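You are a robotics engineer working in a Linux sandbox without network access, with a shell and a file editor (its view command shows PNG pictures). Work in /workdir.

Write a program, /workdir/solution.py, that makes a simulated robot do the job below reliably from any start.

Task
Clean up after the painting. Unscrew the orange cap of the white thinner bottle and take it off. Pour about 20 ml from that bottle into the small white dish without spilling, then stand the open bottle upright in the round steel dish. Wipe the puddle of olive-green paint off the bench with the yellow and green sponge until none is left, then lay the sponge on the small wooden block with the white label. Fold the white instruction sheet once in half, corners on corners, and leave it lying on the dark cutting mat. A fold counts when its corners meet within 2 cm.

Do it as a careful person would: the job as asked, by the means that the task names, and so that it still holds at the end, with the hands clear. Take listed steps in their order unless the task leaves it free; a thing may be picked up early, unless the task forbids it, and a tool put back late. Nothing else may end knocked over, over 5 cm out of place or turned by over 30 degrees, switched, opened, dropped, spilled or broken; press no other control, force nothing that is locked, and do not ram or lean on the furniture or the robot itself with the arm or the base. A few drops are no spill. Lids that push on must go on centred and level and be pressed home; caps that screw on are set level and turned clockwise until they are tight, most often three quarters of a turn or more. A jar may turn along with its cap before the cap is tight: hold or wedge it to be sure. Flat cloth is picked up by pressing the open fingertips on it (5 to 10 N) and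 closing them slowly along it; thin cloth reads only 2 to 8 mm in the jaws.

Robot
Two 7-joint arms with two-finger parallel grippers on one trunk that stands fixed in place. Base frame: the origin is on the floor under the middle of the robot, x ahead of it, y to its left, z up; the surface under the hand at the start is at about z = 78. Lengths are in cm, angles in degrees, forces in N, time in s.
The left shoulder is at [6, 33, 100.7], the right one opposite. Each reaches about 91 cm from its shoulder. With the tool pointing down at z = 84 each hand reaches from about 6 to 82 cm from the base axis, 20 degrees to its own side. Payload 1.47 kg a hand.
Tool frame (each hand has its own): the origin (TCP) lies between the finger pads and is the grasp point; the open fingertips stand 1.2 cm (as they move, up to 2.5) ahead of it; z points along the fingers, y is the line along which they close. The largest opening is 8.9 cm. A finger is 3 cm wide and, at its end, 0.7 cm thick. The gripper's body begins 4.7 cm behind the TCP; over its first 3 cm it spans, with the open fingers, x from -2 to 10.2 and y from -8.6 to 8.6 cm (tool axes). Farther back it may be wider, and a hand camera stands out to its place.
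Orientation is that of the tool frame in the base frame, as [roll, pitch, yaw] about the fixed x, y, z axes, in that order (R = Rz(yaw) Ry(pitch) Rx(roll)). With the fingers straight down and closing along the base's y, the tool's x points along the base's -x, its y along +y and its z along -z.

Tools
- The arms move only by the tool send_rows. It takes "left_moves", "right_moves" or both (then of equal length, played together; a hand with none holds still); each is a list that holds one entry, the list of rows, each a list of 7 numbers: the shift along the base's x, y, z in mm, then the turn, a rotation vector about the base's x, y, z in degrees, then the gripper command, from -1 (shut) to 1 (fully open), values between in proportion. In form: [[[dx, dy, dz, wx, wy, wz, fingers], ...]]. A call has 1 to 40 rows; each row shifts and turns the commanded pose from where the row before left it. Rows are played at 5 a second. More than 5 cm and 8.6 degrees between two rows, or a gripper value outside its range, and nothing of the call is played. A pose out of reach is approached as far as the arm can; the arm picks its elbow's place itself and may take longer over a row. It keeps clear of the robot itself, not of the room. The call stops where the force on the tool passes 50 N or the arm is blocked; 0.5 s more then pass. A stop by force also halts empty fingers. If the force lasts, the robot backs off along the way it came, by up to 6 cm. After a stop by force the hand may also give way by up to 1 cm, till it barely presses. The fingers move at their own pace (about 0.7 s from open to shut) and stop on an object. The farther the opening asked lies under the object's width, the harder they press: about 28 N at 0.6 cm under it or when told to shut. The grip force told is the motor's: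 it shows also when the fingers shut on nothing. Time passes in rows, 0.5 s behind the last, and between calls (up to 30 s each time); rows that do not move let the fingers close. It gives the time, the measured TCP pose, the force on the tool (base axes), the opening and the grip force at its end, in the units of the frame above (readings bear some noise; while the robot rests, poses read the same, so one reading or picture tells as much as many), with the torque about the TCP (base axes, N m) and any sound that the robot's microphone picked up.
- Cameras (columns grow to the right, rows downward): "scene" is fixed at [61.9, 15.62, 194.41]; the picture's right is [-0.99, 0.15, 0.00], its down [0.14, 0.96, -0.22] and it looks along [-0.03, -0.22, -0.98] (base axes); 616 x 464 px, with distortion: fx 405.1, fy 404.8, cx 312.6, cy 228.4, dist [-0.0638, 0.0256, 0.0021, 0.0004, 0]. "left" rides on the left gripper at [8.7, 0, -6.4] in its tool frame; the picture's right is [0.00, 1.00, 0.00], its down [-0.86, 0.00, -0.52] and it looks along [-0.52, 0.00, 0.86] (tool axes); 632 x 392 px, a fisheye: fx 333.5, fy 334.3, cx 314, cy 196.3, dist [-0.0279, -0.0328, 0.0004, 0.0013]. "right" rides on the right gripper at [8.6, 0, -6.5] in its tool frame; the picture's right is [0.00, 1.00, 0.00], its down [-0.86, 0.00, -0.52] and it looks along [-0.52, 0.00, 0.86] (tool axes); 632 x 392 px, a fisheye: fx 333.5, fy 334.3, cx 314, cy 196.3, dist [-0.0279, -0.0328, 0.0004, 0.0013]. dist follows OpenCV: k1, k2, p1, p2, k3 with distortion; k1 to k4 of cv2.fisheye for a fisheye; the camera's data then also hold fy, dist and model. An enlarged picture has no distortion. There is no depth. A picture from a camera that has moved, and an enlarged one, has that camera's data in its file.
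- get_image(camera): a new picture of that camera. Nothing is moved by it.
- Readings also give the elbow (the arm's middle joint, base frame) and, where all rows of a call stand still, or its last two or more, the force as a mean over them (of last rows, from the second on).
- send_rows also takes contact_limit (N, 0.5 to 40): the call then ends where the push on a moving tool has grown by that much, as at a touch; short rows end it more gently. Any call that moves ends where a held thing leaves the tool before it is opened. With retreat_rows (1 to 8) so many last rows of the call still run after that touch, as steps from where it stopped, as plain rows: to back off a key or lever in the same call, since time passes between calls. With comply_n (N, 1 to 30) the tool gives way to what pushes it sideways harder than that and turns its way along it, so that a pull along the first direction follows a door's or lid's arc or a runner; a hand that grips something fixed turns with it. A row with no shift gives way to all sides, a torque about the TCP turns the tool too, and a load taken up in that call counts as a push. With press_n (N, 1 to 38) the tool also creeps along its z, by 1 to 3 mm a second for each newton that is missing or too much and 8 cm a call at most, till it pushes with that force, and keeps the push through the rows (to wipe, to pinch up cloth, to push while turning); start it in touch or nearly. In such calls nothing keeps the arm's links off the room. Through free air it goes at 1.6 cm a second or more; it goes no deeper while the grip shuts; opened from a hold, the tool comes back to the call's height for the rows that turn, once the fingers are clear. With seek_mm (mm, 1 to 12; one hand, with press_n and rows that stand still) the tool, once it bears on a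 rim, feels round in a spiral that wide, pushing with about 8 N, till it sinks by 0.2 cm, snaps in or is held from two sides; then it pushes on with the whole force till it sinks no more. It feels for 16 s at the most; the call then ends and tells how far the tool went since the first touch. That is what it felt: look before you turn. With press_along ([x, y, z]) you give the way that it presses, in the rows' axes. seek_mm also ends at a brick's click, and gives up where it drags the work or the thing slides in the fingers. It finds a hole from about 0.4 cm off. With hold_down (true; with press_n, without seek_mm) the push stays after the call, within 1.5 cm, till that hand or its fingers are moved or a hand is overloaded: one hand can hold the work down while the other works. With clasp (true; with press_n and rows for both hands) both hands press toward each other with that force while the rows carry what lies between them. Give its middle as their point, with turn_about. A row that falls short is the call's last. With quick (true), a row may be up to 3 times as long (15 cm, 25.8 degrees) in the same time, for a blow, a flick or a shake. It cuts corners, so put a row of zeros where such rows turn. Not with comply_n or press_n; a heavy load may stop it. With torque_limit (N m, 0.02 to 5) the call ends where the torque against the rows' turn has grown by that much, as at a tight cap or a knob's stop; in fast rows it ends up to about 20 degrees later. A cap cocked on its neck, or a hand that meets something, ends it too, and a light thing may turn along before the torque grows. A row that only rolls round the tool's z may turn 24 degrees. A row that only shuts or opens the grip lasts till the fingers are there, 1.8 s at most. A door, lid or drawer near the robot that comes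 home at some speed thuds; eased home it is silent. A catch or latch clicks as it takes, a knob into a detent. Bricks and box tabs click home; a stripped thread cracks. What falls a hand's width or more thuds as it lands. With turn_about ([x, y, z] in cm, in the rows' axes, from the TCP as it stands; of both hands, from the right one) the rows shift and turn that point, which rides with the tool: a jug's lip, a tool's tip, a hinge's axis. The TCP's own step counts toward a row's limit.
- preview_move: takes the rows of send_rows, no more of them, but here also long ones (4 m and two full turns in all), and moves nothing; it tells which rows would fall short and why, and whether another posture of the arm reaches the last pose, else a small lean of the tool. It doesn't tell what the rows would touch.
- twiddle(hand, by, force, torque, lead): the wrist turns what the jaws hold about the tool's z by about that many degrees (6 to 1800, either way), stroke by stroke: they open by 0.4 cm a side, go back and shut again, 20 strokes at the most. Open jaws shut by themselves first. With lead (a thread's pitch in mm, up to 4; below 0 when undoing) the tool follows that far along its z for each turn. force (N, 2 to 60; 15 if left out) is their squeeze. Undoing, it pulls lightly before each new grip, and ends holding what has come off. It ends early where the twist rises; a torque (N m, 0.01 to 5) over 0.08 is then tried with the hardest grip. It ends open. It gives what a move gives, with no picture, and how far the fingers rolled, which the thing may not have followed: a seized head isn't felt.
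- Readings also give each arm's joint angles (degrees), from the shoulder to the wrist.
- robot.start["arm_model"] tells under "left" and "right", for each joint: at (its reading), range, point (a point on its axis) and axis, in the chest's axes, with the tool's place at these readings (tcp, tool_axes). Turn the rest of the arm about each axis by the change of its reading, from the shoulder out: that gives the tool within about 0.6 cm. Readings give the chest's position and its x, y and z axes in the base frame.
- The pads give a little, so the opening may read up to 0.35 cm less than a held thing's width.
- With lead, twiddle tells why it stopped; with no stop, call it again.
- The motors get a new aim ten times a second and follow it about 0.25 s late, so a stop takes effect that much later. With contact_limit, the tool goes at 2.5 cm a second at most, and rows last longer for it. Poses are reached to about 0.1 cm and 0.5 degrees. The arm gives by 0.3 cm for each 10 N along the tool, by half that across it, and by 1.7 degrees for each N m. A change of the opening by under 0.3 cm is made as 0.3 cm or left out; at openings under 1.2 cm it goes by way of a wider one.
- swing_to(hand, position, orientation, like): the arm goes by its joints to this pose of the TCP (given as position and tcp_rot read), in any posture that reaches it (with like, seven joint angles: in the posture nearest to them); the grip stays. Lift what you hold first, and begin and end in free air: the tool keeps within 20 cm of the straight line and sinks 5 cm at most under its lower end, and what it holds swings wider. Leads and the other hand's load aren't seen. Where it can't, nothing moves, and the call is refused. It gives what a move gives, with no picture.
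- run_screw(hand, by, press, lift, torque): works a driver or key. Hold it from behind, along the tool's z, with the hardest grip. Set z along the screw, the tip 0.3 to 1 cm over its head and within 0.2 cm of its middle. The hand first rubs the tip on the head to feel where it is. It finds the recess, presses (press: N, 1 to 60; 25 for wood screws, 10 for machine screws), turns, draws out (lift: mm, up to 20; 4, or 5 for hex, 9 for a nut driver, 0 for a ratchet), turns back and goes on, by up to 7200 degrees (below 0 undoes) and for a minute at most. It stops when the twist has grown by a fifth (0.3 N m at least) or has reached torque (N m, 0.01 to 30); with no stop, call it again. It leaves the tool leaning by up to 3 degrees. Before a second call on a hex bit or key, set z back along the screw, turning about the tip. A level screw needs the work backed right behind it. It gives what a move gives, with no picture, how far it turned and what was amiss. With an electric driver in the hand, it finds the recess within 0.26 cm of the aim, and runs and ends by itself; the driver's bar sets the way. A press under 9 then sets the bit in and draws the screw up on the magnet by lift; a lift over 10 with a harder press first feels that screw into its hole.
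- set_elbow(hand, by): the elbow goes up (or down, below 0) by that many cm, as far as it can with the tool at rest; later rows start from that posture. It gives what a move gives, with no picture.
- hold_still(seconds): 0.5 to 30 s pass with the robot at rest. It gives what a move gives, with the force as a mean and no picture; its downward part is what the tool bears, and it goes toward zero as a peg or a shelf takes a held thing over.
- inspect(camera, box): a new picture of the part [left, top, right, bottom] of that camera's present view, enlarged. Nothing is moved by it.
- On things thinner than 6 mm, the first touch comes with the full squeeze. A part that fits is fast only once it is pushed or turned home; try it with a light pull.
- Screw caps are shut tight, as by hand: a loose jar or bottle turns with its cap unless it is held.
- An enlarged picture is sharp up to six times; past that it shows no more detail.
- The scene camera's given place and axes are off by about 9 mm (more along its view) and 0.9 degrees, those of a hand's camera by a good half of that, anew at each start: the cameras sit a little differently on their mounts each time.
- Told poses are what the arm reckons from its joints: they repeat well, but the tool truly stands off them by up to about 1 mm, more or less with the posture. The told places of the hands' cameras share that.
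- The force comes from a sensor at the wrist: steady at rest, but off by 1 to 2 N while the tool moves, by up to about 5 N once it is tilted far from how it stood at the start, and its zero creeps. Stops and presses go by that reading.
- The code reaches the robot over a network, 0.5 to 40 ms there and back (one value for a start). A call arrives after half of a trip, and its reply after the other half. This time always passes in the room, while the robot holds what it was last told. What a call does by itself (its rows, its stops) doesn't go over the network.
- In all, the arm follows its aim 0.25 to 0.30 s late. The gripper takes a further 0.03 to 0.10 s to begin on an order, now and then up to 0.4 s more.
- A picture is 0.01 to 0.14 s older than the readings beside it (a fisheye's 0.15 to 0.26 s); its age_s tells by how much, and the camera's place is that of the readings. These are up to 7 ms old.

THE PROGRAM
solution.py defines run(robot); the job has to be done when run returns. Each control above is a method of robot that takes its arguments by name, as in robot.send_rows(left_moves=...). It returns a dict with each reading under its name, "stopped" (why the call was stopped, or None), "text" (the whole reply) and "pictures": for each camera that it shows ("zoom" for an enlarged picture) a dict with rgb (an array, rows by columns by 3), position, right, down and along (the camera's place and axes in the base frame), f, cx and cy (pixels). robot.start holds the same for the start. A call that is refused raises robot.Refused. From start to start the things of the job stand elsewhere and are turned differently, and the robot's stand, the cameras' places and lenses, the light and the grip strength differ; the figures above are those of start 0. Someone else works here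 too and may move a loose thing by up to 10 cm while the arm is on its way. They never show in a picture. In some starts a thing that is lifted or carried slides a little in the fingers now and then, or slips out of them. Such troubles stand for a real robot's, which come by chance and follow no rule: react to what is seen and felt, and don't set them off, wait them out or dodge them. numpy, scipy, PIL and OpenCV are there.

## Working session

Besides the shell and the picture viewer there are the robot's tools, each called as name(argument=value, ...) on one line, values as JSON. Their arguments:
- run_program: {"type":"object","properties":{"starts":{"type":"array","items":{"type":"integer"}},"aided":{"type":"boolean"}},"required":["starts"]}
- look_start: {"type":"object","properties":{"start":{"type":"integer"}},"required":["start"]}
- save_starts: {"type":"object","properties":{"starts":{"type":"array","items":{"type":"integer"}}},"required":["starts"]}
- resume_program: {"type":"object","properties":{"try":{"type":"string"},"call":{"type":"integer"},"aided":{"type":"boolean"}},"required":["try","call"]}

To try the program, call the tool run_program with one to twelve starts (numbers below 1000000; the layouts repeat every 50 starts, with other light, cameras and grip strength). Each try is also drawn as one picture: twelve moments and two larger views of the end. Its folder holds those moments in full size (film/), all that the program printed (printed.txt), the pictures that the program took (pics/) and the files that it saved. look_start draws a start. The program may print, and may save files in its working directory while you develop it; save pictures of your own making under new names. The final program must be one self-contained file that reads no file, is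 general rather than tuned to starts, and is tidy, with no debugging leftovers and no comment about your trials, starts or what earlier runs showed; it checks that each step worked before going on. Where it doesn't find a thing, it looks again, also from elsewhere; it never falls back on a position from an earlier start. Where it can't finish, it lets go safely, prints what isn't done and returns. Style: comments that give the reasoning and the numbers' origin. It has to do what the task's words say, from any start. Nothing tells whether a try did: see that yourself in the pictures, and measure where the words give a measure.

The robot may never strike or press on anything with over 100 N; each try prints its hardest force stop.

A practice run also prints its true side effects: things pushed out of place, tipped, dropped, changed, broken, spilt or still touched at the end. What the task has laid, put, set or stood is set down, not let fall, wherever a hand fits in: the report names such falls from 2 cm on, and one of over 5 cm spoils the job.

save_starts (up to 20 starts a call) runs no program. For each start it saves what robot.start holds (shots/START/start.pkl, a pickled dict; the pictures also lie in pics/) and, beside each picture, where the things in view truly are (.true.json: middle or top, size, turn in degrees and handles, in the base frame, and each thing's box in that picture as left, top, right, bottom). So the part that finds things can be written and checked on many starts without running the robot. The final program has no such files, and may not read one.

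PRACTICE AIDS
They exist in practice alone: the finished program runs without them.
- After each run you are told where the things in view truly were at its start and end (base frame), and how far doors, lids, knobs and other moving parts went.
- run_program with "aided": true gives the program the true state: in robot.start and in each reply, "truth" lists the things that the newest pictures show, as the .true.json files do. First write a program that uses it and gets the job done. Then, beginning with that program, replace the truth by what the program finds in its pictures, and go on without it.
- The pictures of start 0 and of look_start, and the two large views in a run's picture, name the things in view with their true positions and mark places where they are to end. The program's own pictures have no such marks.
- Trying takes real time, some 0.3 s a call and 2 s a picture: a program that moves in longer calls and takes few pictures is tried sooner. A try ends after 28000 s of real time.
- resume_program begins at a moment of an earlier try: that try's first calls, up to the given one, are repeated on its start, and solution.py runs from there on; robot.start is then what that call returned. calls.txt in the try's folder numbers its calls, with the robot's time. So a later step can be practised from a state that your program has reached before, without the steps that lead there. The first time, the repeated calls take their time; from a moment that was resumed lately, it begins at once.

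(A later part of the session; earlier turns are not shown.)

```bash
cd /workdir && sed -n 1,330p src/h_job.py
```

```text
from g_liquid import *


# --------------------------------------------------------------------- the job

# Where the hands meet, and the way the right one points there: well to the left of its forearm,
# as in pouring. In line with the forearm, the wrist could go over to its other side.
MEETING, APPROACH = np.array([52.0, 12.0, 98.0]), 80.0
ON_CAP = MEETING + 7.1 * Z  # the left hand there, with the right one 5.5 cm above the bottle's bottom
WAITING = np.array([42.0, -25.0, 108.0])  # the right hand on its way to and from there
BOTTLE_HEIGHT = 11.6
DOSE = 20.0  # ml


def plan_wipe(paint, rooms, end):
    """Picks a turn of the hand and landing places, as cells of 0.25 cm, that bring the paint under
    the sponge. `rooms` tells for each turn where the sponge may go, `end` which end to prefer."""
    plans = []
    for camera, allowed in rooms.items():
        along, across = np.tensordot(matrix(-Z * camera)[:2, :2], np.mgrid[-22:23, -22:23] / 4, 1)
        inset = np.minimum(4.5 - np.abs(along), 3.0 - np.abs(across))
        # Paint is taken up best well inside the outline, but not under the middle, which the jaws squeeze.
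        uptake = np.sqrt(np.clip(inset, 0, 3)) * (1 + ramp(np.abs(along), 1, 2.7) + 0.02 * end * along)
        rest, stops = paint.copy(), []
        while len(stops) < 4:
            gain = cv2.filter2D(rest, -1, uptake, borderType=cv2.BORDER_CONSTANT) * allowed
            stop = np.unravel_index(np.argmax(gain), gain.shape)
            if gain[stop] < 0.01:
                break
            stops.append(stop)
            landing = np.zeros_like(rest)
            landing[stop] = 1
            rest = rest * (cv2.filter2D(landing, -1, 1.0 * (inset > 0), borderType=cv2.BORDER_CONSTANT) < 0.5)
        plans.append((rest.sum() / paint.sum() * 20 + len(stops) + abs(camera - 45) / 300, camera, allowed, stops))
    return min(plans, key=lambda plan: plan[0])[1:]


class Job:

    def __init__(self, robot):
        state = dict(robot.start)
        self.left, self.right = Hand(robot, state, "left"), Hand(robot, state, "right")
        self.room = Room()
        self.log = []  #DEV
        self.cap_fell = False
        self.mouth = np.array([6.1, 0.0, 0.0]), np.eye(3)  # in the right tool's frame

    def other(self, hand):
        return self.right if hand is self.left else self.left

    # ---- looking

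    def survey(self):
        """Looks over the bench from three sides with each hand, fits the cameras and finds the things."""
        hands = self.left, self.right
        shots = [(hand.side, hand.first_sight[0]) for hand in hands]
        for hand in hands:
            hand.travel(np.array([33.0, 28.0 * hand.sign, 112.0]), pointing(-170 * hand.sign))
            shots.append((hand.side, hand.look()))
        for hand in hands:
            for pos, rot in (([42.0, 10.0 * hand.sign, 110.0], pointing(-90 * hand.sign)),
                             ([40.0, 22.0 * hand.sign, 110.0], pointing(0, 31))):
                hand.travel(np.array(pos), rot)
                shots.append((hand.side, hand.look()))
            hand.park()
        mounts = calibrate(shots)
        views = []
        for hand in hands:
            own = [view for side, view in shots if side == hand.side]
            hand.mount, hand.tone = mounts[hand.side], tone_of(own)
            views += [View(view.picture, hand.mount, hand.tone) for view in own]
        self.room.map_bench(views)
        self.room.find_puddle(views)
        for shape in CAP, DISH, STEEL, SPONGE, BLOCK, SHEET:
            self.room.learn(shape, views)

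    def look_around(self):
        """New views of the bench, taken by the hands that are free."""
        views = []
        for hand in self.left, self.right:
            if not hand.carrying:
                for y in 44.0, 24.0, 4.0:
                    hand.travel(np.array([37.0, y * hand.sign, 112.0]), pointing(0, 25))
                    views.append(hand.look())
                hand.park()
        return views

    def place_of(self, shape):
        """The thing's pose; if it hasn't been seen yet, it is looked for from other places."""
        if shape not in self.room.poses and not self.room.learn(shape, self.look_around()):
            raise Trouble(f"the {shape.name} can't be found")
        return self.room.poses[shape]

    def spot(self, hand, shape):
        """Finds the thing anew from where the hand is; failing that, from higher up on either side."""
        old, pos, rot = self.room.poses[shape], hand.pos, hand.rot
        views = [hand.look()]
        if self.room.refind(shape, views):
            return self.room.poses[shape]
        hand.rise(108)
        for side in 1, -1:
            camera = hand.outward(old) + 70 * side
            hand.travel(at(pos, 108), pointing(camera, 8) if not hand.carrying else pointing(camera))
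            views.append(hand.look())
        if not self.room.refind(shape, views[1:]):
            raise Trouble(f"the {shape.name} is no longer where it was")
        hand.travel(at(pos, 108), rot)
        return self.room.poses[shape]

    # ---- taking and setting down

    def roomiest(self, hand, pos, cameras, opening, without):
        """Of the given sides for the camera, the one that leaves the gripper most room. Among
        roomy ones, that which keeps the last joint nearest to the middle of its range."""
        def merit(camera):
            room = self.room.clearance(hand_points(pos, pointing(camera), opening), without)
            twist = abs(wrap(camera - hand.outward(pos)))
            return min(room, 2.5) - twist / 180 - 10 * (twist > 165)
        return pointing(max(cameras, key=merit))

    def take(self, hand, shape, z, opening, squeeze, width, cameras):
        """Takes a thing from above; z is the TCP's height for it on the bench, and `cameras` gives the
        sides that the camera may be on. False if the thing lies out of that hand's reach."""
        hover = max(shape.top + 6.5, 94.0)
        for _ in range(5):
            pose = self.place_of(shape)
            if not hand.reaches(pose):
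                hand.rise(CLEAR)
                return False
            rot = self.roomiest(hand, at(pose, z), cameras(pose), opening, [shape])
            hand.opening = opening
            if apart(hand.pos, pose) > 2:
                hand.rise(CLEAR)
                hand.travel(at(pose, CLEAR), rot)
            hand.travel(at(pose, hover), rot)
            seen = self.spot(hand, shape)
            if apart(seen, pose) > 1.5 or shape.period and abs(wrap(seen[2] - pose[2], shape.period)) > 10:
                continue
            grasp = at(seen, z + self.room.level(seen) - BENCH)
            hand.travel(at(seen, hover - 2), self.roomiest(hand, grasp, cameras(seen), opening, [shape]))
            if not hand.move(grasp, step=0.5, contact_limit=4) and hand.hold(squeeze, width):
                return True
            hand.release(opening)
            hand.move(at(seen, hover), step=2)
        raise Trouble(f"the {shape.name} can't be gripped")

    def set_down(self, hand, spot, z, opening):
        """Lowers the load till it bears, which it should at height z, and lets go. If it bears
        at another height it is lifted again, and the result is false."""
        hand.move(at(spot, z + 2.5), step=2)
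        touched = hand.touch(4.0, limit=2.5)
        print('  set down', touched, hand.pos[2] - z)  #DEV
        if not touched or not -1.0 < hand.pos[2] - z < 1.3:
            hand.shift(Z * 5, step=2)
            return False
        hand.release(opening)
        hand.shift(Z * 3, step=1.5)
        hand.rise(CLEAR)
        return True

    def carry(self, hand, spot, rot, underside, shape):
        """Carries a load, whose underside hangs that far under the TCP, just over what is in its way."""
        way = np.linspace(hand.pos, at(spot, hand.pos[2]), 40)
        z = self.room.highest(way, shape.radius + 3, [shape]) + 1.5 + underside
        for pos in way[::4]:
            while self.room.clearance(hand_points(at(pos, z), rot, hand.width), [shape]) < 5 and z < CLEAR:
                z += 1
        hand.rise(z, step=2)
        hand.travel(at(spot, max(z, hand.pos[2])), rot, step=2.5, turn=6)

    def put_on_bench(self, hand, shape, z, opening, room, cameras, cost):
        """Sets the load down on the cheapest spot with that much room round it, and parks the hand."""
        for _ in range(3):
            spot = self.room.free_spot(room, cost, [shape])
            rot = self.roomiest(hand, at(spot, z), cameras, opening, [shape])
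            self.carry(hand, spot, rot, z - BENCH, shape)
            if self.set_down(hand, spot, z, opening):
                self.room.poses[shape] = at(spot, azimuth(rot[:, 0]))
                return hand.park()
            self.room.bare &= np.linalg.norm(self.room.bench - spot, axis=-1) > room  # something has been put there
        raise Trouble(f"the {shape.name} can't be set down")

    def between_hands(self, shape):
        """The cost of spots that both hands should reach well, near to where the thing lies."""
        def cost(points):
            spans = [np.linalg.norm((points - hand.shoulder)[..., :2], axis=-1) for hand in (self.left, self.right)]
            near = np.linalg.norm(points[..., :2] - self.room.poses[shape][:2], axis=-1)
            return near + 5 * np.maximum(np.maximum(*spans) - 61, 0)
        return cost

    def despite_slips(self, step, shape):
        """Does a step that takes a thing up, and begins it anew when the thing slips out."""
        for _ in range(4):
            try:
                return step()
            except Slipped:
                self.room.poses.pop(shape, None)  # it may have bounced anywhere
                self.clear_hands()
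        raise Trouble(f"the {shape.name} keeps slipping out of the fingers")

    def sideways(self, point):
        """The azimuth in which the right hand comes in level to a point: the wrist, 27 cm behind,
        has to stay 35 cm from the shoulder."""
        span = apart(point, self.right.shoulder)
        cosine = np.clip((span ** 2 + 27 ** 2 - 35 ** 2) / (2 * 27 * span), -1, 1)
        return self.right.outward(point) + np.degrees(np.arccos(cosine))

    def unload(self, hand):
        """Stands what the hand holds on a free spot at an easy reach."""
        spot = self.room.free_spot(7, lambda points: np.abs(np.linalg.norm(points - hand.shoulder, axis=-1) - 55))
        # Held from the side, the bottle is leant by 14 degrees to keep the wrist off the bench; it topples at 26.
        rot = hand.rot if hand.rot[2, 2] < -0.9 else pointing(self.sideways(spot), 76)
        hand.rise(CLEAR + 8)  # a bottle that hangs by its neck then passes over the dishes
        hand.travel(at(spot, hand.pos[2]), rot, step=2.5, turn=5)
        hand.touch(hand.pos[2] - BENCH)
        self.room.poses[LOAD] = at(spot, 0)

    def clear_hands(self):
        """Opens and parks both hands; a load is set down first, once the other hand is out of the way."""
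        for hand in sorted((self.left, self.right), key=lambda hand: hand.carrying):
            if hand.carrying:
                self.unload(hand)
            if hand.pos[2] < CLEAR + 9:
                hand.release(OPEN)
                hand.shift(-5 * hand.rot[:, 2], step=2)
            hand.park()

    # ---- the bottle

    def bring_bottle(self):
        """The right hand moves the bottle into the left one's reach."""
        right, grip = self.right, 85.9  # the fingers on the straight part, the cap 0.7 cm under the palm
        self.left.park()
        if not self.take(right, CAP, grip, 7.5, 0, 4.35, lambda pose: range(0, 360, 15)):
            raise Trouble("the bottle is out of reach")
        self.put_on_bench(right, CAP, grip, 7.5, 5, range(0, 360, 15), self.between_hands(CAP))

    def bottle_has_fallen(self):
        """If the bottle's place isn't known, it is looked for both standing and lying."""
        if CAP not in self.room.poses and FALLEN not in self.room.poses:
            views = self.look_around()
            if not self.room.learn(CAP, views):
                self.room.learn(FALLEN, views)
        return FALLEN in self.room.poses

    def lift_standing(self):
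        """The left hand lifts the bottle by its cap, and the right one comes in level to its middle."""
        left, right = self.left, self.right
        for _ in range(3):
            if self.take(left, CAP, 90.6, 5.5, 0, 2.56, lambda pose: [APPROACH - 90]):
                break
            self.bring_bottle()
        else:
            raise Trouble("the bottle stays out of reach")
        del self.room.poses[CAP]
        left.rise(ON_CAP[2] - 6, step=2.5)
        left.travel(ON_CAP, pointing(APPROACH - 90), step=2.5)
        level, ahead = pointing(APPROACH, 90), heading(APPROACH)
        right.opening = OPEN
        right.travel(WAITING, pointing(APPROACH, 30))
        right.travel(MEETING - 9 * ahead + 2 * Z, pointing(APPROACH, 50))
        right.travel(MEETING - 7 * ahead, level)
        right.move(MEETING, level, step=1.5)
        if not right.hold(0, 4.35):
            raise Trouble("the right hand doesn't get hold of the bottle")

    def lift_fallen(self):
        """The right hand takes the lying bottle with its camera on the cap's side, which is the
        same hold as on a standing one, rights it, and the left hand comes down on the cap."""
        left, right = self.left, self.right
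        if not self.take(right, FALLEN, 80.9, 7.5, 0, 4.35, lambda pose: [pose[2]]):
            raise Trouble("the bottle has rolled out of reach")
        del self.room.poses[FALLEN]
        right.rise(CLEAR + 4, step=2.5)
        right.travel(WAITING, pointing(APPROACH, 30))
        right.travel(MEETING, pointing(APPROACH, 45), step=2.5, turn=5)
        right.travel(MEETING - 0.6 * heading(APPROACH), pointing(APPROACH, 90), turn=5)  # it sits nearer the fingertips
        left.opening = 4.5
        left.travel(ON_CAP + 5 * Z, pointing(APPROACH - 90))
        left.move(ON_CAP, step=0.5, contact_limit=4)
        if not left.hold(0, 2.56):
            raise Trouble("the left hand doesn't get hold of the cap")

    def uncap(self):
        """The right hand holds the bottle in the air while the left one unscrews the cap."""
        left = self.left
        for shape in DISH, STEEL:  # with the open bottle in hand there is no searching for them
            self.place_of(shape)
        if self.bottle_has_fallen():
            self.lift_fallen()
        else:
            self.lift_standing()
        left.carrying = False
        for _ in range(8):
            # Short turns keep the left camera away from the right one.
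            why = left.call("twiddle", hand="left", by=-150, force=30, torque=1.5, lead=-3)["stopped"]
            print('  twiddle', (why or '')[:80], left.width, left.reading("force"), self.right.reading("force"))  #DEV
            if why and self.lift_cap():  # it has come off, or it doesn't turn any more
                return
        raise Trouble("the cap doesn't come off")

    def lift_cap(self):
        """Pulls lightly at the cap; true if the neck is then bare. Else the left hand goes back round it."""
        left, right, on_neck = self.left, self.right, self.left.pos
        left.grip(0)
        if not left.shift(3 * Z, step=0.5, contact_limit=8) and left.hold(0, 2.56):
            return True
        # It sticks, or it has slipped out: back on the neck, or off the bottle.
        left.release(4)
        left.move(on_neck + 3 * Z, step=1)
        view = right.look()
        neck = right.pos + (self.mouth[0] + circle(0.4, 0) - 0.3 * X) @ right.rot.T
        print('  orange', view.sample(orange(*view.tints), neck[None]).mean())  #DEV
        if view.sample(orange(*view.tints), neck[None]).mean() < 0.3:
            return True
        left.move(on_neck, step=1)
        return False

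    def put_cap_aside(self):
        """Lays the cap far enough to the left to keep the two arms apart."""
        def cost(points):
            return np.linalg.norm(points[..., :2] - [40, 45], axis=-1) + np.where(points[..., 1] > 22, 0, np.inf)

        left = self.left
        if left.carrying or self.take(left, LOOSE_CAP, 80.8, 5.5, 0, 2.56, lambda pose: range(0, 360, 15)):
            self.put_on_bench(left, LOOSE_CAP, 80.5, 4.5, 8, range(-45, 46, 15), cost)

    def free_left_hand(self):
        """Puts the cap away. One that slips out is left where it falls till the open bottle stands."""
        with suppress(Slipped):
```

```bash
cd /workdir && sed -n 330,600p src/h_job.py; cat src/j_run.py
```

```text
        with suppress(Slipped):
            if self.left.carrying:
                return self.put_cap_aside()
        self.cap_fell = True
        self.left.park()

    def see_mouth(self, view=None):
        """Notes how the open bottle sits in the right hand, where it can slide. False if the mouth isn't seen."""
        right = self.right
        pos, rot = right.pos + right.rot @ self.mouth[0], right.rot @ self.mouth[1]
        found = find_mouth(view or right.zoom(pos, 3), pos, rot)
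        if found is not None:
            self.mouth = right.rot.T @ (found[0] - right.pos), right.rot.T @ found[1]
        return found is not None

    def follow_mouth(self, view=None):
        if not self.see_mouth(view) and not self.see_mouth():
            raise Trouble("the bottle's open mouth isn't in sight")

    def holding(self, mouth, way, tilt):
        """The right hand's pose that has the bottle's mouth there, tilted that far toward an azimuth."""
        tipped = np.degrees(np.arctan2(-self.mouth[1][2, 0], self.mouth[1][0, 0]))
        rot = pointing(way, 90 - tilt - tipped)
        return mouth - rot @ self.mouth[0], rot

    def pouring(self, tilt, lift=0.0, aside=0.0):
        """The pose that pours into the dish at that tilt."""
        dish = at(self.room.poses[DISH], 0)
        way = self.sideways(dish)
        sin, cos = np.sin(np.radians(tilt)), np.cos(np.radians(tilt))
        # The stream leaves the lip a little forward, so the lip stays 0.4 cm short of the middle.
        lip = dish - 0.4 * heading(way) + aside * heading(way + 90)
        under = self.room.highest(lip - np.outer(range(4, 13), heading(way)), 3, [DISH])
        lip[2] = max(84.0, max(under, 79.8) + 1 + BOTTLE_HEIGHT * cos + 1.2 * sin) + lift
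        return self.holding(lip + MOUTH * (Z * sin - heading(way) * cos), way, tilt), way

    def go_to_dish(self):
        """Brings the bottle, still too upright to run, over the dish as it stands now."""
        right = self.right
        for _ in range(4):
            before = self.room.poses[DISH]
            for aside, lift in (9, 4), (-9, 4), (12, 14), (-12, 14):  # beside it, or the bottle would hide it
                right.travel(*self.pouring(45, lift, aside)[0], step=2.5, turn=5)
                if self.room.refind(DISH, [right.look()]):
                    break
            else:
                raise Trouble("the white dish is no longer where it was")
            if apart(before, self.room.poses[DISH]) < 3:
                break
        right.travel(*self.pouring(45, lift=2)[0], step=2.5, turn=5)

    def pour(self):
        """Pours, tilts back, reads the level once it has settled, and tops up if need be."""
        right = self.right
        self.follow_mouth()
        right.travel(MEETING, pointing(APPROACH, 45), turn=5)
        self.go_to_dish()
        tilt, ml = 66.0, 0.0
        try:
            empty = self.tilt_to(tilt)
            for _ in range(4):
                # Half of a step's 3 ml comes before the level is read, and 3 ml more till the stream ends.
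                tilt = self.let_run(tilt, empty, max(DOSE - 4.5, ml + 1))
                ml = poured(self.tilt_to(tilt - 9, wait=3), empty)
                print('  settled', ml)  #DEV
                if ml > DOSE - 3.2:  # the least that can be topped up is about twice what is then missing
                    break
        finally:
            if right.carrying:
                right.path([self.pouring(t)[0] for t in (tilt - 10, 60, 45)] + [self.pouring(45, lift=6)[0]],
                           step=2, turn=4)
        if abs(ml - DOSE) > DOSE / 4:
            raise Trouble(f"the dish holds {ml:.0f} ml")

    def let_run(self, tilt, empty, enough):
        """Tilts on till the dish holds enough ml, and returns the last tilt."""
        running = False
        while tilt < 110:
            ml = poured(self.tilt_to(tilt), empty)
            print('  tilt', round(tilt, 1), round(ml, 1), 0.0, self.right.state["time_s"])  #DEV
            if ml > enough:
                break
            # A degree gives about 4 ml. The tilt keeps growing: once the stream stalls, it starts with a gulp.
            running = running or ml > 0
            tilt += 0.5 if running else 1 if tilt > 77 else 3
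        return tilt

    def tilt_to(self, tilt, wait=0.0):
        """Tilts the bottle over the dish, lets it run, and gives the tint of the dish's wall."""
        right = self.right
        for _ in range(3):
            pose, way = self.pouring(tilt)
            right.move(*pose, step=1.5, turn=2)
            right.arrive(*pose)
            time.sleep(wait)
            view = right.zoom(at(self.room.poses[DISH], DISH.top), 4.8)
            self.log.append((tilt, way, view.picture, right.mount, right.tone, self.room.poses[DISH], self.mouth, right.pos, right.rot, right.state['time_s']))  #DEV
            self.follow_mouth(view)
            rim = find_rim(view, self.room.poses[DISH])
            if rim is not None and apart(rim, self.room.poses[DISH]) < 0.5:
                self.room.poses[DISH] = at(rim, 0)
                return wall_tint(view, rim, way)
            print('  RIM', rim)  #DEV
            right.path([self.pouring(60)[0], self.pouring(45, lift=2)[0]], step=2, turn=6)
            self.go_to_dish()
        raise Trouble("the white dish isn't seen under the bottle")

    def stand_bottle(self):
        """The left hand takes the open bottle by its neck and stands it in the steel dish."""
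        left, right = self.left, self.right
        mouth = MEETING + 6.1 * Z
        right.travel(MEETING, pointing(APPROACH, 45), step=2.5, turn=5)
        right.travel(*self.holding(mouth, APPROACH, 0), turn=5)
        self.follow_mouth()
        right.move(*self.holding(mouth, APPROACH, 0), step=1)
        left.opening = 4.5
        left.travel(mouth + 6 * Z, pointing(APPROACH))
        left.move(mouth + Z, step=1.5)  # the fingertips then cover the neck's 1.5 cm
        if not left.hold(0, 2.05):
            raise Trouble("the left hand doesn't get hold of the neck")
        right.release(OPEN)
        right.shift(-7 * heading(APPROACH), step=2)
        right.travel(WAITING, pointing(APPROACH))
        z = 79.4 + BOTTLE_HEIGHT + 1  # the dish's floor is raised by 1.4 cm
        for _ in range(4):
            pose = self.room.poses[STEEL]
            camera = left.outward(pose) - 30
            # The hanging bottle hides what is under it, so the dish is first brought under the camera.
            left.travel(at(pose, z + 5) - 8 * heading(camera), pointing(camera), step=2.5, turn=6)
            seen = self.spot(left, STEEL)
            if apart(seen, pose) > 2:
                continue
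            left.move(at(seen, z + 5), step=2)
            if self.set_down(left, seen, z, 5):
                break
        else:
            raise Trouble("the bottle can't be stood in the steel dish")
        self.room.poses[BOTTLE] = at(seen, 0)
        mouth = at(seen, z - 1)
        if find_mouth(left.zoom(mouth, 3.5), mouth, pointing(camera, 90)) is None:
            raise Trouble("the bottle doesn't stand upright in the steel dish")
        left.park()

    # ---- the paint

    def take_sponge(self):
        """Ends with the sponge in the right hand; the left one fetches it if need be."""
        def take(hand):
            # Across its narrow side, squeezed by a quarter: a harder grip pops it out.
            return self.take(hand, SPONGE, 81.3, OPEN, 4.4, 4.6, lambda pose: [pose[2], pose[2] + 180])

        left, right = self.left, self.right
        for _ in range(3):
            if take(right):
                del self.room.poses[SPONGE]
                right.shift(Z * 5.5, step=1.5)
                return
            right.park()
            if not take(left):
                break
            self.put_on_bench(left, SPONGE, 81.8, OPEN, 6.5, range(0, 360, 15), self.between_hands(SPONGE))
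        raise Trouble("the sponge is out of reach")

    def paint_left(self, middle):
        """The places where the left camera sees paint, on a grid round the puddle's middle."""
        left = self.left
        left.travel(*vantage(middle, 40, pointing(left.outward(middle), 23)))  # from straight above, past the bottle
        view = left.zoom(middle, 15)
        left.park()
        plan = Plan(view, middle, 13, BENCH, 0.0625)
        redness, warmth, _ = (plan.draw(tint) for tint in view.tints)
        bench = plan.seen.copy()
        sight = plan.points - view.position
        for shape in self.room.poses:  # a thing hides the bench behind it as well
            for z in np.linspace(BENCH, self.room.taken[shape][3], 7):
                bench &= self.room.gaps(shape, view.position + sight * ((z - view.position[2]) / sight[..., 2:])) > 0.6
        bench &= (plan.points - at(self.room.poses[SHEET], 0)) @ heading(wrap(self.room.poses[SHEET][2], 180)) < -14  # short of the mat
        self.log.append(('paint', plan.rgb, redness, warmth, bench))  #DEV
        paint = bench & (redness < np.median(redness[bench]) - 0.075) & (warmth > 0.3)
        paint = ndimage.binary_opening(paint, np.ones((2, 2)))
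        return plan.points[::4, ::4], paint.reshape(len(paint) // 4, 4, -1, 4).mean((1, 3))

    def wiping_room(self, grid, camera):
        """Where the sponge's middle may go, with the hand turned that way."""
        points = grid[::2, ::2, None]
        outline = oblong(9.4, 6.6, 0, 0.5)[::3] @ matrix(Z * camera).T
        outline = np.vstack([outline, (outline + np.roll(outline, 1, 0)) / 2])
        hand = hand_points(Z * 3.5, pointing(camera), 4.6)
        room = np.minimum(self.room.clearance(points + outline) - 0.5, self.room.clearance(points + hand) - 1.2)
        room = np.minimum(room, self.room.gaps(SHEET, points + outline).min(-1) - 1.0)
        return cv2.resize(room, grid.shape[1::-1]) > 0

    def wipe(self):
        right, room = self.right, self.room
        views = self.look_around()  # what stands round the puddle may have been moved by now
        for shape in DISH, SPONGE, BLOCK:
            room.refind(shape, views)
        if room.puddle is None:
            room.find_puddle(views)
        if room.puddle is None:
            raise Trouble("no puddle was found")
        middle = room.puddle.mean(0)
        self.take_sponge()
        aside = at(middle - 22 * Y, 87.5)
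        self.carry(right, aside, right.rot, 4.0, SPONGE)
        for round_ in range(12):
            grid, paint = self.paint_left(middle)
            print('  paint', round_, round(paint.sum() / 16, 3), right.state['time_s'])  #DEV
            if round_ == 0:
                # The paint may have drawn together; the faint film that it leaves is wiped as well.
                paint = np.maximum(paint, np.linalg.norm(grid[:, :, None] - room.puddle, axis=-1).min(-1) < 0.4)
            if paint.sum() == 0:
                return
            rooms = {camera: self.wiping_room(grid, camera) for camera in range(-90, 181, 30)}
            camera, allowed, stops = plan_wipe(paint, rooms, (-1) ** round_)
            print('  plan', camera, [grid[stop][:2] for stop in stops])  #DEV
            if not stops:
                break
            rot = pointing(camera)
            right.travel(aside, rot)
            for stop in stops:
                self.rub(grid[stop], grid[allowed], rot, 2.5 if round_ == 0 else 1.5)
            right.travel(aside, rot, step=2.5)
        raise Trouble(f"about {paint.sum() / 16:.1f} square cm of paint are left")

    def rub(self, spot, allowed, rot, radius):
        """Lands the sponge on the paint, which soaks up the bulk, and then wipes in slow rounds:
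        a straight or fast stroke would only push beads of paint ahead of it."""
        right = self.right
        right.path([(at(spot, 87.0), rot), (at(spot, 82.6), rot)], step=2.5)
        if not right.touch(2.5, limit=2):
            raise Trouble("the sponge doesn't meet the bench")
        wanted = [spot + heading(angle) * radius * min(angle / 270, 1, (720 - angle) / 90) for angle in range(45, 721, 45)]
        way = [allowed[np.argmin(np.linalg.norm(allowed - point, axis=1))] for point in wanted]
        right.path([(at(point, right.pos[2]), rot) for point in way], step=0.7, press_n=4)
        right.move(at(right.pos, 87.0), step=1.5)

    def lay_sponge(self):
        right = self.right
        self.left.park()
        if not right.carrying:
            self.take_sponge()
        z = 81.8 + BLOCK.top - BENCH
        for _ in range(4):
            pose = self.place_of(BLOCK)
            label = at(pose, 0) - 5 * heading(pose[2])
            rot = self.roomiest(right, at(pose, z), [pose[2], pose[2] + 180], OPEN, [BLOCK])
            # The sponge hides what is under it, so the label is first brought under the camera.
            right.rise(88)
            right.travel(at(label - 4 * rot[:, 0], 96), rot, step=2.5, turn=6)
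            seen = self.spot(right, BLOCK)
            if apart(seen, pose) > 2 or abs(wrap(seen[2] - pose[2])) > 15:
                continue
            right.move(at(seen, z + 5), step=2)
            if self.set_down(right, seen, z, OPEN):
                break
        else:
            raise Trouble("the sponge can't be laid on the block")
        view = right.look()
        lying = SPONGE.raised(BLOCK.top - BENCH).matches([view], seen, 4)
        print('  lying', lying[:1], seen)  #DEV
        if not lying or lying[0][1] < SPONGE.least or apart(lying[0][0], seen) > 2.5:
            raise Trouble("the sponge doesn't lie on the block")
        self.room.poses[SPONGE], self.room.taken[SPONGE] = lying[0][0], (*ROOM_TAKEN[SPONGE][:3], 83.0)
        right.park()
from i_fold import *


# --------------------------------------------------------------- the whole job

def run(robot):
    job = Job(robot)
    run.job = job  #DEV
    undone = []

    def attempt(what, step, *arguments):
        """Does one step; true if it worked."""
        try:
            step(*arguments)
            print('DONE', what, job.left.state['time_s'])  #DEV
            return True
        except (Trouble, robot.Refused) as trouble:
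            import traceback; print('FAIL', what, repr(trouble), traceback.format_exc().split('File ')[-2][:150].replace('\n', ' '))  #DEV
            undone.append(f"{what} ({trouble})")
            return False

    if not attempt("the whole job", job.survey):
        print("Not done:", undone[0])
        return
    if attempt("opening the bottle, and so pouring and standing it in the steel dish", job.despite_slips, job.uncap, CAP):
        attempt("laying the cap aside", job.free_left_hand)
        attempt("pouring 20 ml into the white dish", job.pour)
        attempt("standing the bottle in the steel dish", job.stand_bottle)
    attempt("clearing the hands", job.clear_hands)
    if job.cap_fell:
        attempt("picking up the fallen cap", job.despite_slips, job.put_cap_aside, LOOSE_CAP)
    attempt("wiping up the paint", job.despite_slips, job.wipe, SPONGE)
    attempt("laying the sponge on the block", job.despite_slips, job.lay_sponge, SPONGE)
    attempt("clearing the hands", job.clear_hands)
    attempt("folding the sheet", Fold(job).run)
    attempt("clearing the hands", job.clear_hands)
    print("Not done: " + "; ".join(undone) if undone else "The job is done.")
```

```bash
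cd /workdir && cat src/i_fold.py; cat build.py tmp/ed.py inject.py devmain.py tmp/dev_solution.py
```

```text
from h_job import *


# ------------------------------------------------------------------- the sheet

LENGTH, WIDTH = 29.7, 21.0  # A4


def steps_down(image, axis):
    """How far the light falls from the 0.3 cm before each cell (0.05 cm) to the 0.3 cm behind it.
    Paper against the mat gives the full 0.5, a printed line much less."""
    return np.clip(ndimage.correlate1d(image, np.r_[np.ones(6), 0, -np.ones(6)] / 6, axis), -0.1, 0.5)


def light_at(view, pose, along, across, turn):
    """The light on a grid round the far end of a sheet at `pose`, the grid turned by `turn`."""
    grid = np.dstack([*np.meshgrid(along, across, indexing="ij"), np.zeros((len(along), len(across)))])
    return view.sample(view.logs[..., 2], SHEET.placed(pose, grid @ matrix(Z * turn).T + [LENGTH / 2, 0, 78.35]))


def find_end(view, pose):
    """How far ahead the paper's far end lies against the dark mat, up to 4 cm either way from
    where a sheet at `pose` has it, and how it is turned. None if it isn't seen."""
    along, turns = np.arange(-4.5, 4.5, 0.05), np.arange(-9, 9.1, 0.33)
    fronts = np.array([steps_down(light_at(view, pose, along, np.arange(-9, 9, 0.1), turn), 0).mean(1) for turn in turns])
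    fronts = ndimage.gaussian_filter(fronts, 2.5)  # the clipped steps have flat tops
    best, row = np.unravel_index(np.argmax(fronts), fronts.shape)
    print('  end', fronts.max().round(2), along[row].round(2), turns[best].round(2))  #DEV
    return (along[row], turns[best]) if fronts.max() > 0.15 else None


def ending_at(pose, end, aside=0.0):
    """The pose of a sheet whose far end was found like that."""
    turn = pose[2] + end[1]
    return at(pose + LENGTH / 2 * heading(pose[2]) + matrix(Z * turn) @ [end[0] - LENGTH / 2, aside, 0], turn)


def printed(view, pose, end):
    """Whether that end shows the printed side, which has a frame line 0.7 cm inside its edge.
    The line dims the light by 0.15 or more; the blank back varies by under 0.01."""
    band = cv2.blur(light_at(view, pose, end[0] - np.arange(0.4, 1.4, 0.03), np.arange(-8, 8, 0.1), end[1]), (9, 1))
    print('  printed', np.median(np.median(band, 0) - band.min(0)))  #DEV
    return np.median(np.median(band, 0) - band.min(0)) > 0.05


def refine_sheet(view, pose):
    """The sheet's pose from its far end and the sides there, as far as they are seen."""
    end = find_end(view, pose)
    if end is None:
        return pose
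    across = np.arange(-14, 14, 0.05)
    strip = light_at(view, pose, end[0] - np.arange(0.3, 4, 0.1), across, end[1])
    lefts = ndimage.gaussian_filter1d(steps_down(strip, 1).mean(0), 2.5)
    rights = ndimage.gaussian_filter1d(steps_down(strip[:, ::-1], 1).mean(0)[::-1], 2.5)
    sides = (lefts[:, None] + rights) / 2 * (np.abs(across[:, None] - across - WIDTH - 0.2) < 0.8)
    left, right = np.unravel_index(np.argmax(sides), sides.shape)
    print('  sides', sides.max().round(2), across[left].round(2), across[right].round(2))  #DEV
    return ending_at(pose, end, (across[left] + across[right]) / 2 if sides.max() > 0.25 else 0)


class Fold:
    """Folds the near half of the sheet over onto the far half. A full pinch would crumple it, so
    the left hand only arches it, and the right one goes in under the arch and turns the half over.
    Places on the sheet are: along it from the near edge, left of its middle, up from the bench."""

    def __init__(self, job):
        self.job, self.left, self.right, self.room = job, job.left, job.right, job.room
        self.pose = None

    def offset(self, along, left, up=0.0):
        return matrix(Z * self.pose[2]) @ [along, left, up]

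    def place(self, along, left, up=0.0):
        return at(self.pose, BENCH) + self.offset(along - LENGTH / 2, left, up)

    def leaning(self, toward, lean, camera):
        """The tool leant toward an azimuth of the sheet, its camera that far round from there."""
        return pointing(self.pose[2] + toward + camera, lean, self.pose[2] + toward)

    def tips(self, place, rot, width=0.0):
        """The pose that has the middle of the fingertips at that place."""
        return self.place(*place) - rot[:, 2] * tip_ahead(width), rot

    def note(self, tag, *hands):  #DEV
        truth = [t for t in self.left.state.get('truth', []) if t['name'] == 'instruction sheet']  #DEV
        if 'truth' not in self.left.state: return  #DEV
        views = {hand.side: hand.look() for hand in hands}  #DEV
        truth = [t for t in self.left.state.get('truth', []) if t['name'] == 'instruction sheet']  #DEV
        corners = np.array(truth[0]['own_corners']) if truth else None  #DEV
        self.job.log.append((tag, {side: (v.picture, getattr(self, side).mount, v.tone) for side, v in views.items()}, corners,  #DEV
                             self.pose.copy(), {h.side: (h.pos, h.rot, h.width, h.reading('elbow')) for h in (self.left, self.right)}))  #DEV
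        if truth:  #DEV
            local = (corners - self.place(0, 0)) @ matrix(Z * self.pose[2])  #DEV
            print(' ', tag, local.round(1).tolist(), np.linalg.norm(corners[:2] - corners[:1:-1], axis=1))  #DEV

    def find(self):
        """Ends with the left hand close over the sheet, which it has just seen there."""
        left = self.left
        left.opening = OPEN
        for _ in range(4):
            pose = self.job.place_of(SHEET)
            self.pose = np.r_[pose[:2], wrap(pose[2], 180)]
            rot = self.leaning(0, 33, 0)  # the camera then looks straight down
            left.travel(*self.tips((11, 0, 22), rot, OPEN))
            left.move(*self.tips((11, 0, 14), rot, OPEN))
            seen = self.job.spot(left, SHEET)
            if apart(seen, pose) < 1.5 and abs(wrap(seen[2] - pose[2], 180)) < 5:
                self.pose = np.r_[seen[:2], wrap(seen[2], 180)]
                return
        raise Trouble("the sheet doesn't stay in one place")

    def entry(self, toward, lean, side=0.0):
        """The poses of the shut right hand on its way under the near edge. Its fingers lie one on
        the other at first, 3 cm wide and 1.4 cm thick, and then roll to lie side by side. They go
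        in by only 1.5 cm and then rise as the edge does: pushed in further, they would dent it."""
        blade, fork = self.leaning(toward, lean, 90), self.leaning(0, 40, 0)
        lead = 1.5 * np.sin(np.radians(toward))  # coming in aslant, one corner is ahead
        poses = [self.tips((along - abs(lead), side + lead, up), blade)
                 for along, up in ((-1.3, 0.7), (0.8, 0.7), (1.8, 1.3), (2.4, 2.8))]
        roll = turn_of(fork @ blade.T)
        for part in 0.25, 0.5, 0.75, 1:
            place = (2.4 + 0.3 * part - abs(lead) * (1 - part), (side + lead) * (1 - part), 2.8 + 0.9 * part)
            poses.append(self.tips(place, matrix(roll * part) @ blade))
        return poses + [self.tips((4.4, 0, 4.6), fork)]

    def plan(self, asides):
        """How far to draw the sheet back and aside, and how the right hand comes in, so that it
        stays clear of what stands in front. Best is straight on and as flat as the knuckles let it."""
        def merit(choice):
            back, aside, toward, lean = choice
            poses = [(pos - self.offset(back, aside), rot) for pos, rot in self.entry(toward, lean)]
            room = min(self.room.clearance(np.vstack([hand_points(*pose, 0) for pose in poses]), [SHEET]),
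                       self.room.clearance(np.vstack([arm_points(self.right.shoulder, *pose) for pose in poses])) - 7)
            return 2 * min(room, 1.3) - abs(toward) / 40 - (46 - lean) / 12 - abs(back - (self.pose[0] > 68)) / 4 - aside / 8

        return max(product((-1, 0, 1), asides, range(-40, 41, 10), (46, 42, 38)), key=merit)

    def arch(self, back, aside, opening):
        """The left fingertips press on the sheet, draw it clear of the model parts beside and behind
        it, and close by 1.6 cm. That far from the edge the arch is wide there, and springs back flat."""
        left = self.left
        rot = self.leaning(0, 10, 0)
        left.path([self.tips((11, 0, up), rot, OPEN) for up in (8, 1.5)])
        unloaded = left.reading("moment")
        if not left.touch(3):
            raise Trouble("the left hand doesn't meet the sheet")
        drag = self.offset(-back, -aside)
        left.shift(drag, step=0.5, press_n=3)
        self.pose = self.pose + drag
        self.room.poses[SHEET] = self.pose.copy()
        for _ in range(6):
            # Both fingertips have to bear: the torque tells how far off the middle the force acts.
            left.grip(OPEN, rows=3, press_n=8)
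            axis = left.rot[:, 0]
            off = -100 * (left.reading("moment") - unloaded) @ axis / max(left.reading("force")[2], 1)
            if abs(off) < 1.5:
                break
            left.send([np.r_[0, 0, 0, axis * -0.8 * np.clip(off / 4.8, -1, 1)]], press_n=8)
        left.grip(opening, rows=5, press_n=8)

    def mouth(self, view):
        """Where the near edge stands highest over a finger's width, and how high."""
        sides, ups = np.arange(-4, 4.1, 0.25), np.arange(0.2, 3, 0.05)
        seen = view.sample(white(*view.tints), np.array([[self.place(0.4, side, up) for side in sides] for up in ups]))
        edge = ndimage.minimum_filter1d(seen, 7, 0, origin=-3) > 0.5  # glints on the bench are smaller
        heights = ndimage.median_filter(np.where(edge.any(0), ups[edge.argmax(0)], ups[-1]), 3)
        room = np.minimum(ndimage.minimum_filter1d(heights, 13), 2.2) - 0.05 * np.abs(sides)
        best = 6 + np.argmax(room[6:-6])
        print('  mouth', heights[::4], sides[best], room[best])  #DEV
        return sides[best], room[best]

    def go_under(self, toward, lean):
        """The shut right fingers go in under the arch, and the left hand lets it down on them.
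        Returns the rest of their way in."""
        left, right = self.left, self.right
        front, blade = self.entry(toward, lean)[0]
        right.opening = 0
        right.travel(front + self.offset(-4, 0, 17), blade)
        right.path([(front + self.offset(-1, 0, 6), blade), (front, blade)], step=2)
        side, height = self.mouth(right.look())
        self.note('arch', right)  #DEV
        if height < 1.5:  # their upper edge is 1.2 cm above the bench
            raise Trouble("the sheet doesn't arch")
        poses = self.entry(toward, lean, side)
        right.path(poses[:3], step=0.5)
        left.grip(OPEN, rows=3, press_n=5)
        return poses[3:]

    def press(self, place, rot, opening):
        """The left hand lets go of the sheet, if it holds it, and holds it down at another place."""
        left = self.left
        left.opening = opening
        left.travel(*self.tips(np.add(place, (0, 6, 8)), rot, opening))
        left.call("set_elbow", hand="left", by=20)  # or the forearm would come down on the standing bottle
        left.move(*self.tips(np.add(place, (0, 0, 2.8)), rot, opening), step=1.5)
        if not left.touch(3.2, limit=4):
            raise Trouble("the left hand doesn't meet the sheet")
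        left.shift(-0.4 * Z)  # the arm gives: this brings the force to about 6 N
        print('  press', left.reading('force'), left.reading('elbow'))  #DEV

    def let_go(self, along, left, up):
        self.left.path([(self.left.pos + 2 * Z, self.left.rot), (self.left.pos + self.offset(along, left, up), self.left.rot)], step=2)

    def lift(self, way_in):
        """With the far half held, the right hand goes on in, spreads its fingers, and turns the
        near half over on them."""
        left, right = self.left, self.right
        self.let_go(4, 2, 8)
        left.move(*self.tips((23, 6, 12), self.leaning(-20, 33, 0), OPEN))
        self.pose = refine_sheet(left.look(), self.pose)
        self.press((26.5, 7.3, 0), self.leaning(-68, 57, 0), 4.5)  # flat and from the side, out of the flap's way
        right.path(way_in[:-1], step=0.7)
        right.path(way_in[-1:], step=0.7)
        view = right.look()
        fingers = right.pos + np.array([[[1.5, side, ahead] for side in (-0.4, -0.2, 0, 0.2, 0.4)] for ahead in (1.2, 1.6, 2.0)]) @ right.rot.T
        covered = view.sample(view.tints[2], fingers).max()
        print('  covered', covered, view.sample(view.tints[2], fingers).mean())  #DEV
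        self.note('dived', right)  #DEV
        if covered < -0.7:  # the black fingers themselves are seen
            raise Trouble("the sheet doesn't lie on the right hand")
        fork = self.leaning(0, 40, 0)
        right.opening = OPEN
        right.move(*self.tips((4.9, 0, 4.8), fork, OPEN))
        right.grip(OPEN)
        # An arc round the middle of the sheet, a little too tight, so that the paper creeps up the fingers.
        right.path([self.tips(place, fork, OPEN) for place in ((6.5, 0, 5.3), (8.7, 0, 6.1), (11.3, 0, 7.3), (13.5, 0, 7.9))], step=1)
        self.note('top', right)  #DEV
        # Back from the parts behind the sheet; beyond x = 67 the hands would also be at full stretch.
        drag = self.offset(-max(self.pose[0] - 67, 1.5), 0)
        shift_both(left, right, drag)
        self.let_go(0, 12, 7)
        self.pose = self.room.poses[SHEET] = refine_sheet(left.look(), self.pose + drag)

    def align(self):
        """Lays the flap's edge on the far edge. White on white can't be measured, so the flap is
        first drawn too far, till its edge shows against the dark mat."""
        right = self.right
        # At this height the fingers' lower edges are 0.6 cm over the mat. The flap springs against
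        # them and goes along; any higher it would slip, any lower the whole sheet would go.
        fork, low = self.leaning(0, 40, 0), 1.85
        right.path([self.tips(place, fork, OPEN) for place in ((16.5, 0, 7.7), (18.7, 0, 6.3), (20, 0, 4.5), (20.5, 0, low))], step=1)
        self.note('down', right)  #DEV
        along = 22.0  # the flap reaches 2 to 7 cm past the fingertips
        for _ in range(9):
            right.move(*self.tips((along, 0, low), fork, OPEN), step=1)
            view = right.look()
            end = find_end(view, self.pose)
            self.note('laid', right)  #DEV
            if end is None:
                raise Trouble("the sheet's far end is out of sight")
            ahead, turn = end
            if printed(view, self.pose, end):
                # Still the lower half's end. If that has gone ahead, the whole sheet slides: ease off.
                self.pose = self.room.poses[SHEET] = ending_at(self.pose, end)
                along, low = along - ahead, low + 0.2 * (ahead > 0.7)
            elif ahead - abs(np.radians(turn)) * WIDTH / 2 > 0.5:
                break
            along += 1.25
        else:
            raise Trouble("the flap doesn't come over")
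        # A flap that lies askew has swung about the fold. Creasing lets out another 0.5 cm of it.
        right.move(*self.tips((along - ahead - 0.5, -0.17 * turn, low), matrix(-Z * turn) @ fork, OPEN), step=0.5)
        self.note('final', right)  #DEV
        if not right.touch(3):
            raise Trouble("the right hand doesn't meet the flap")

    def crease(self):
        """The left hand pins the flap, and the right one presses the fold flat, spot by spot: a
        stroke along it would drag the paper."""
        right = self.right
        self.press((27.3, 7.5, 0), self.leaning(-60, 40, 90), 0.0)
        right.shift(self.offset(-2, -2, 5), step=1.5)
        thumb = self.leaning(0, 25, 90)
        right.opening = 0
        right.move(*self.tips((17.5, -2, 8), thumb))
        # First 2 cm from the fold, which gathers the loop there, then on the fold itself.
        for along, side in [(17.2, side) for side in (0, 6, -6)] + [(15.8, side) for side in (-9, -6, -3, 0, 3, 6)]:
            high = 5 if along > 17 else 3
            right.path([(right.pos + Z * max(BENCH + 5 - right.pos[2], 0), thumb), self.tips((along + 0.7, side, high), thumb),
                        self.tips((along, side, 0.9), thumb)], step=1.5)
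            right.move(*self.tips((along, side, -0.1), thumb), step=0.5)
            print('  dab', along, side, right.reading('force'))  #DEV
        right.shift(3 * Z)
        self.let_go(0, 8, 10)
        right.shift(self.offset(0, -10, 12))

    def mismatch(self):
        """How far apart the corners are, from the folded sheet's outline: a flap that is short,
        long or askew leaves it longer by half as much. None if no folded sheet is seen."""
        left = self.left
        left.opening = OPEN
        left.travel(*vantage(self.place(22, 0), 34, self.leaning(-10, 31, 0)))
        view = left.look()
        self.note('end', left)  #DEV
        far, near = find_end(view, self.pose), find_end(view, at(self.place(LENGTH, 0), self.pose[2] + 180))
        if far is None or near is None:
            return None
        return 2 * abs(far[0] + near[0] + 0.1) + np.radians(abs(far[1] - near[1])) * WIDTH

    def back_out(self):
        """Both hands leave the sheet, which lies down flat again as long as it has no crease."""
        left, right = self.left, self.right
        if right.pos[2] < CLEAR:
            along = (right.pos - self.place(0, 0)) @ heading(self.pose[2])
            right.shift(self.offset(-5, 0, 4) if along < 8 else self.offset(0, 0, 10), step=1.5)
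        left.shift(2 * Z)
        left.rise(CLEAR)
        right.park()

    def run(self):
        for attempt in range(4):
            self.find()
            back, aside, toward, lean = self.plan([0] if attempt else [2.5, 4])
            print('  plan', back, aside, toward, lean)  #DEV
            try:
                self.arch(back, aside, 7.3 - 0.2 * attempt)
                self.lift(self.go_under(toward, lean))
                self.align()
                break
            except Trouble:
                print('  RETRY', sys.exc_info()[1])  #DEV
                self.back_out()
        else:
            raise Trouble("the near half doesn't come over")
        for _ in range(2):
            self.crease()
            self.right.park()
            gap = self.mismatch()
            print('  mismatch', gap)  #DEV
            if gap is not None and gap < 2:
                return self.left.park()
        raise Trouble("the folded sheet's corners don't meet")
import glob,re,sys
HEAD=open('/workdir/src/head.txt').read()
out=HEAD
for f in sorted(glob.glob('/workdir/src/[a-z]_*.py')):
    lines=[l for l in open(f).read().splitlines() if not re.match(r'from [a-z]_\w+ import \*',l) and '#DEV' not in l]
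    out+='\n'.join(lines).strip('\n')+'\n\n\n'
out=re.sub(r'\n{4,}','\n\n\n',out); out=re.sub(r'\n\n\n(    )',r'\n\n\1',out)
open(sys.argv[1] if len(sys.argv)>1 else '/workdir/solution.py','w').write(out.rstrip('\n')+'\n')
def sub(path,old,new):
    s=open(path).read()
    assert s.count(old)==1,(path,old,s.count(old))
    open(path,'w').write(s.replace(old,new))
def between(path,a,b,new):
    s=open(path).read(); i=s.index(a); j=s.index(b,i) if b else len(s)
    open(path,'w').write(s[:i]+new+s[j:])
A='src/a_geom.py';V='src/b_view.py';H='src/c_hand.py'; J='src/h_job.py'; F='src/i_fold.py'; R='src/f_room.py'; G='src/g_liquid.py'; N='src/j_run.py'; E_='src/e_find.py'
"""Development only: stages troubles, chosen by the thousands of the start number."""
import sys,os,re
from dev import *
from i_fold import *
def stack(): 
    f=sys._getframe(); out=[]
    while f: out.append(f.f_code.co_name); f=f.f_back
    return out
def install(start):
    Fold.note=lambda *a: None
    kind=start//1000; rng=np.random.default_rng(start); done={}
    def once(key,n=1):
        done[key]=done.get(key,0)+1; return done[key]==n
    def falsify(job,shape,lo=6,hi=10,turn=30):
        if shape in job.room.poses and once(shape.name):
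            job.room.poses[shape]=job.room.poses[shape]+at(heading(rng.uniform(0,360))*rng.uniform(lo,hi),rng.uniform(-turn,turn)*bool(shape.period))
            print('  INJECT moved',shape.name,job.room.poses[shape])
    def before(cls,name,fn):
        old=getattr(cls,name)
        def new(self,*a,**k): fn(self,*a); return old(self,*a,**k)
        new.__name__=name; setattr(cls,name,new)
    if kind==2:
        before(Job,'take',lambda j,hand,shape,*a: falsify(j,shape))
        before(Job,'pour',lambda j: falsify(j,DISH))
        before(Job,'stand_bottle',lambda j: falsify(j,STEEL))
        before(Job,'lay_sponge',lambda j: falsify(j,BLOCK))
        before(Fold,'find',lambda f: falsify(f.job,SHEET,4,8,10))
    drops={3:[('left',['travel','lift_standing'],1,0.15)],
           4:[('right',['travel','bring_bottle'],1,0.5),('left',['travel','free_left_hand'],1,0.8),('right',['travel','wipe'],4,0.5),('right',['travel','lay_sponge'],1,0.7)],
           5:[('left',['travel','take_sponge'],1,0.5),('right',['move','lay_sponge'],2,0.9),('left',['shift','lift_cap'],1,[0.3,0.9][start%2])]}.get(kind,[])
    if drops:
        old=Hand.send
        def send(self,rows,**options):
            for i,(side,names,n,part) in enumerate(drops):
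                st=stack()
                if self.side==side and (self.carrying and not options or names[-1]=='lift_cap') and all(x in st for x in names) and once(i,n):
                    k=max(int(len(rows)*part),1); keep=self.opening
                    m=self.moves(rows[:k])[f'{side}_moves'][0][:30]
                    self.opening=OPEN if self.width>3.5 else 4.5; tail=(list(rows[k:k+2])+[np.zeros(6)]*3)[:3]
                    m+=self.moves(tail)[f'{side}_moves'][0]; self.opening=keep
                    self.state.update(self.robot.send_rows(**{f'{side}_moves':[m]}))
                    print('  INJECT drop',side,names,self.pos)
                    return old(self,[np.zeros(6)]) or ('left' if names[-1]=='lift_cap' else None)
            return old(self,rows,**options)
        Hand.send=send
    if kind==6:  # as after sliding by some mm
        old_take=Job.take
        def take(self,hand,shape,z,*a): return old_take(self,hand,shape,z+0.7,*a)
        Job.take=take
    if kind==7:
        def stuck(self): raise Trouble('injected: the cap is stuck')
        Job.lift_cap=stuck
import sys,os,re,pickle,traceback,contextlib
sys.path.insert(0,'/workdir')
from dev import *
from i_fold import *
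def run(robot,plan):
    start=int(re.search(r'start(\d+)',os.getcwd()).group(1)); t0=time.time(); j=Job(robot); last=''
    with open('log.txt','w',buffering=1) as f, contextlib.redirect_stdout(f):
        try:
            for name in ['survey']+plan.get(start,plan.get(None)).split():
                if name=='fold': Fold(j).run()
                elif name=='fold2':
                    import i_fold; i_fold.ARC=((6,0,3.8),(8.5,0,5.7),(11.3,0,7.3),(14,0,8)); Fold(j).run()
                elif name=='expb':
                    import expb; x=expb.F(j); x.start=start; x.run()
                else: getattr(j,name)()
                last=f"{name} sim {j.left.state['time_s']} real {round(time.time()-t0)}"; print(last)
        except Exception as e:
            traceback.print_exc(file=f); last+=' FAILED '+repr(e)
    pickle.dump(j.log,open('log.pkl','wb')); pickle.dump(j.left.state['trace'],open('trace.pkl','wb')); print(last)
def whole(robot):
    import j_run, inject
    inject.install(int(re.search(r'start(\d+)',os.getcwd()).group(1)))
    t0=time.time()
    with open('log.txt','w',buffering=1) as f, contextlib.redirect_stdout(f):
        try: j_run.run(robot)
        except Exception as e: traceback.print_exc(file=f); print('CRASH',repr(e))
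    j=j_run.run.job; pickle.dump(j.log,open('log.pkl','wb')); pickle.dump(j.left.state['trace'],open('trace.pkl','wb'))
    print(open('log.txt').read().splitlines()[-1],'real',round(time.time()-t0))
import sys; sys.path.insert(0,'/workdir')
import devmain
def run(robot): devmain.whole(robot)
```

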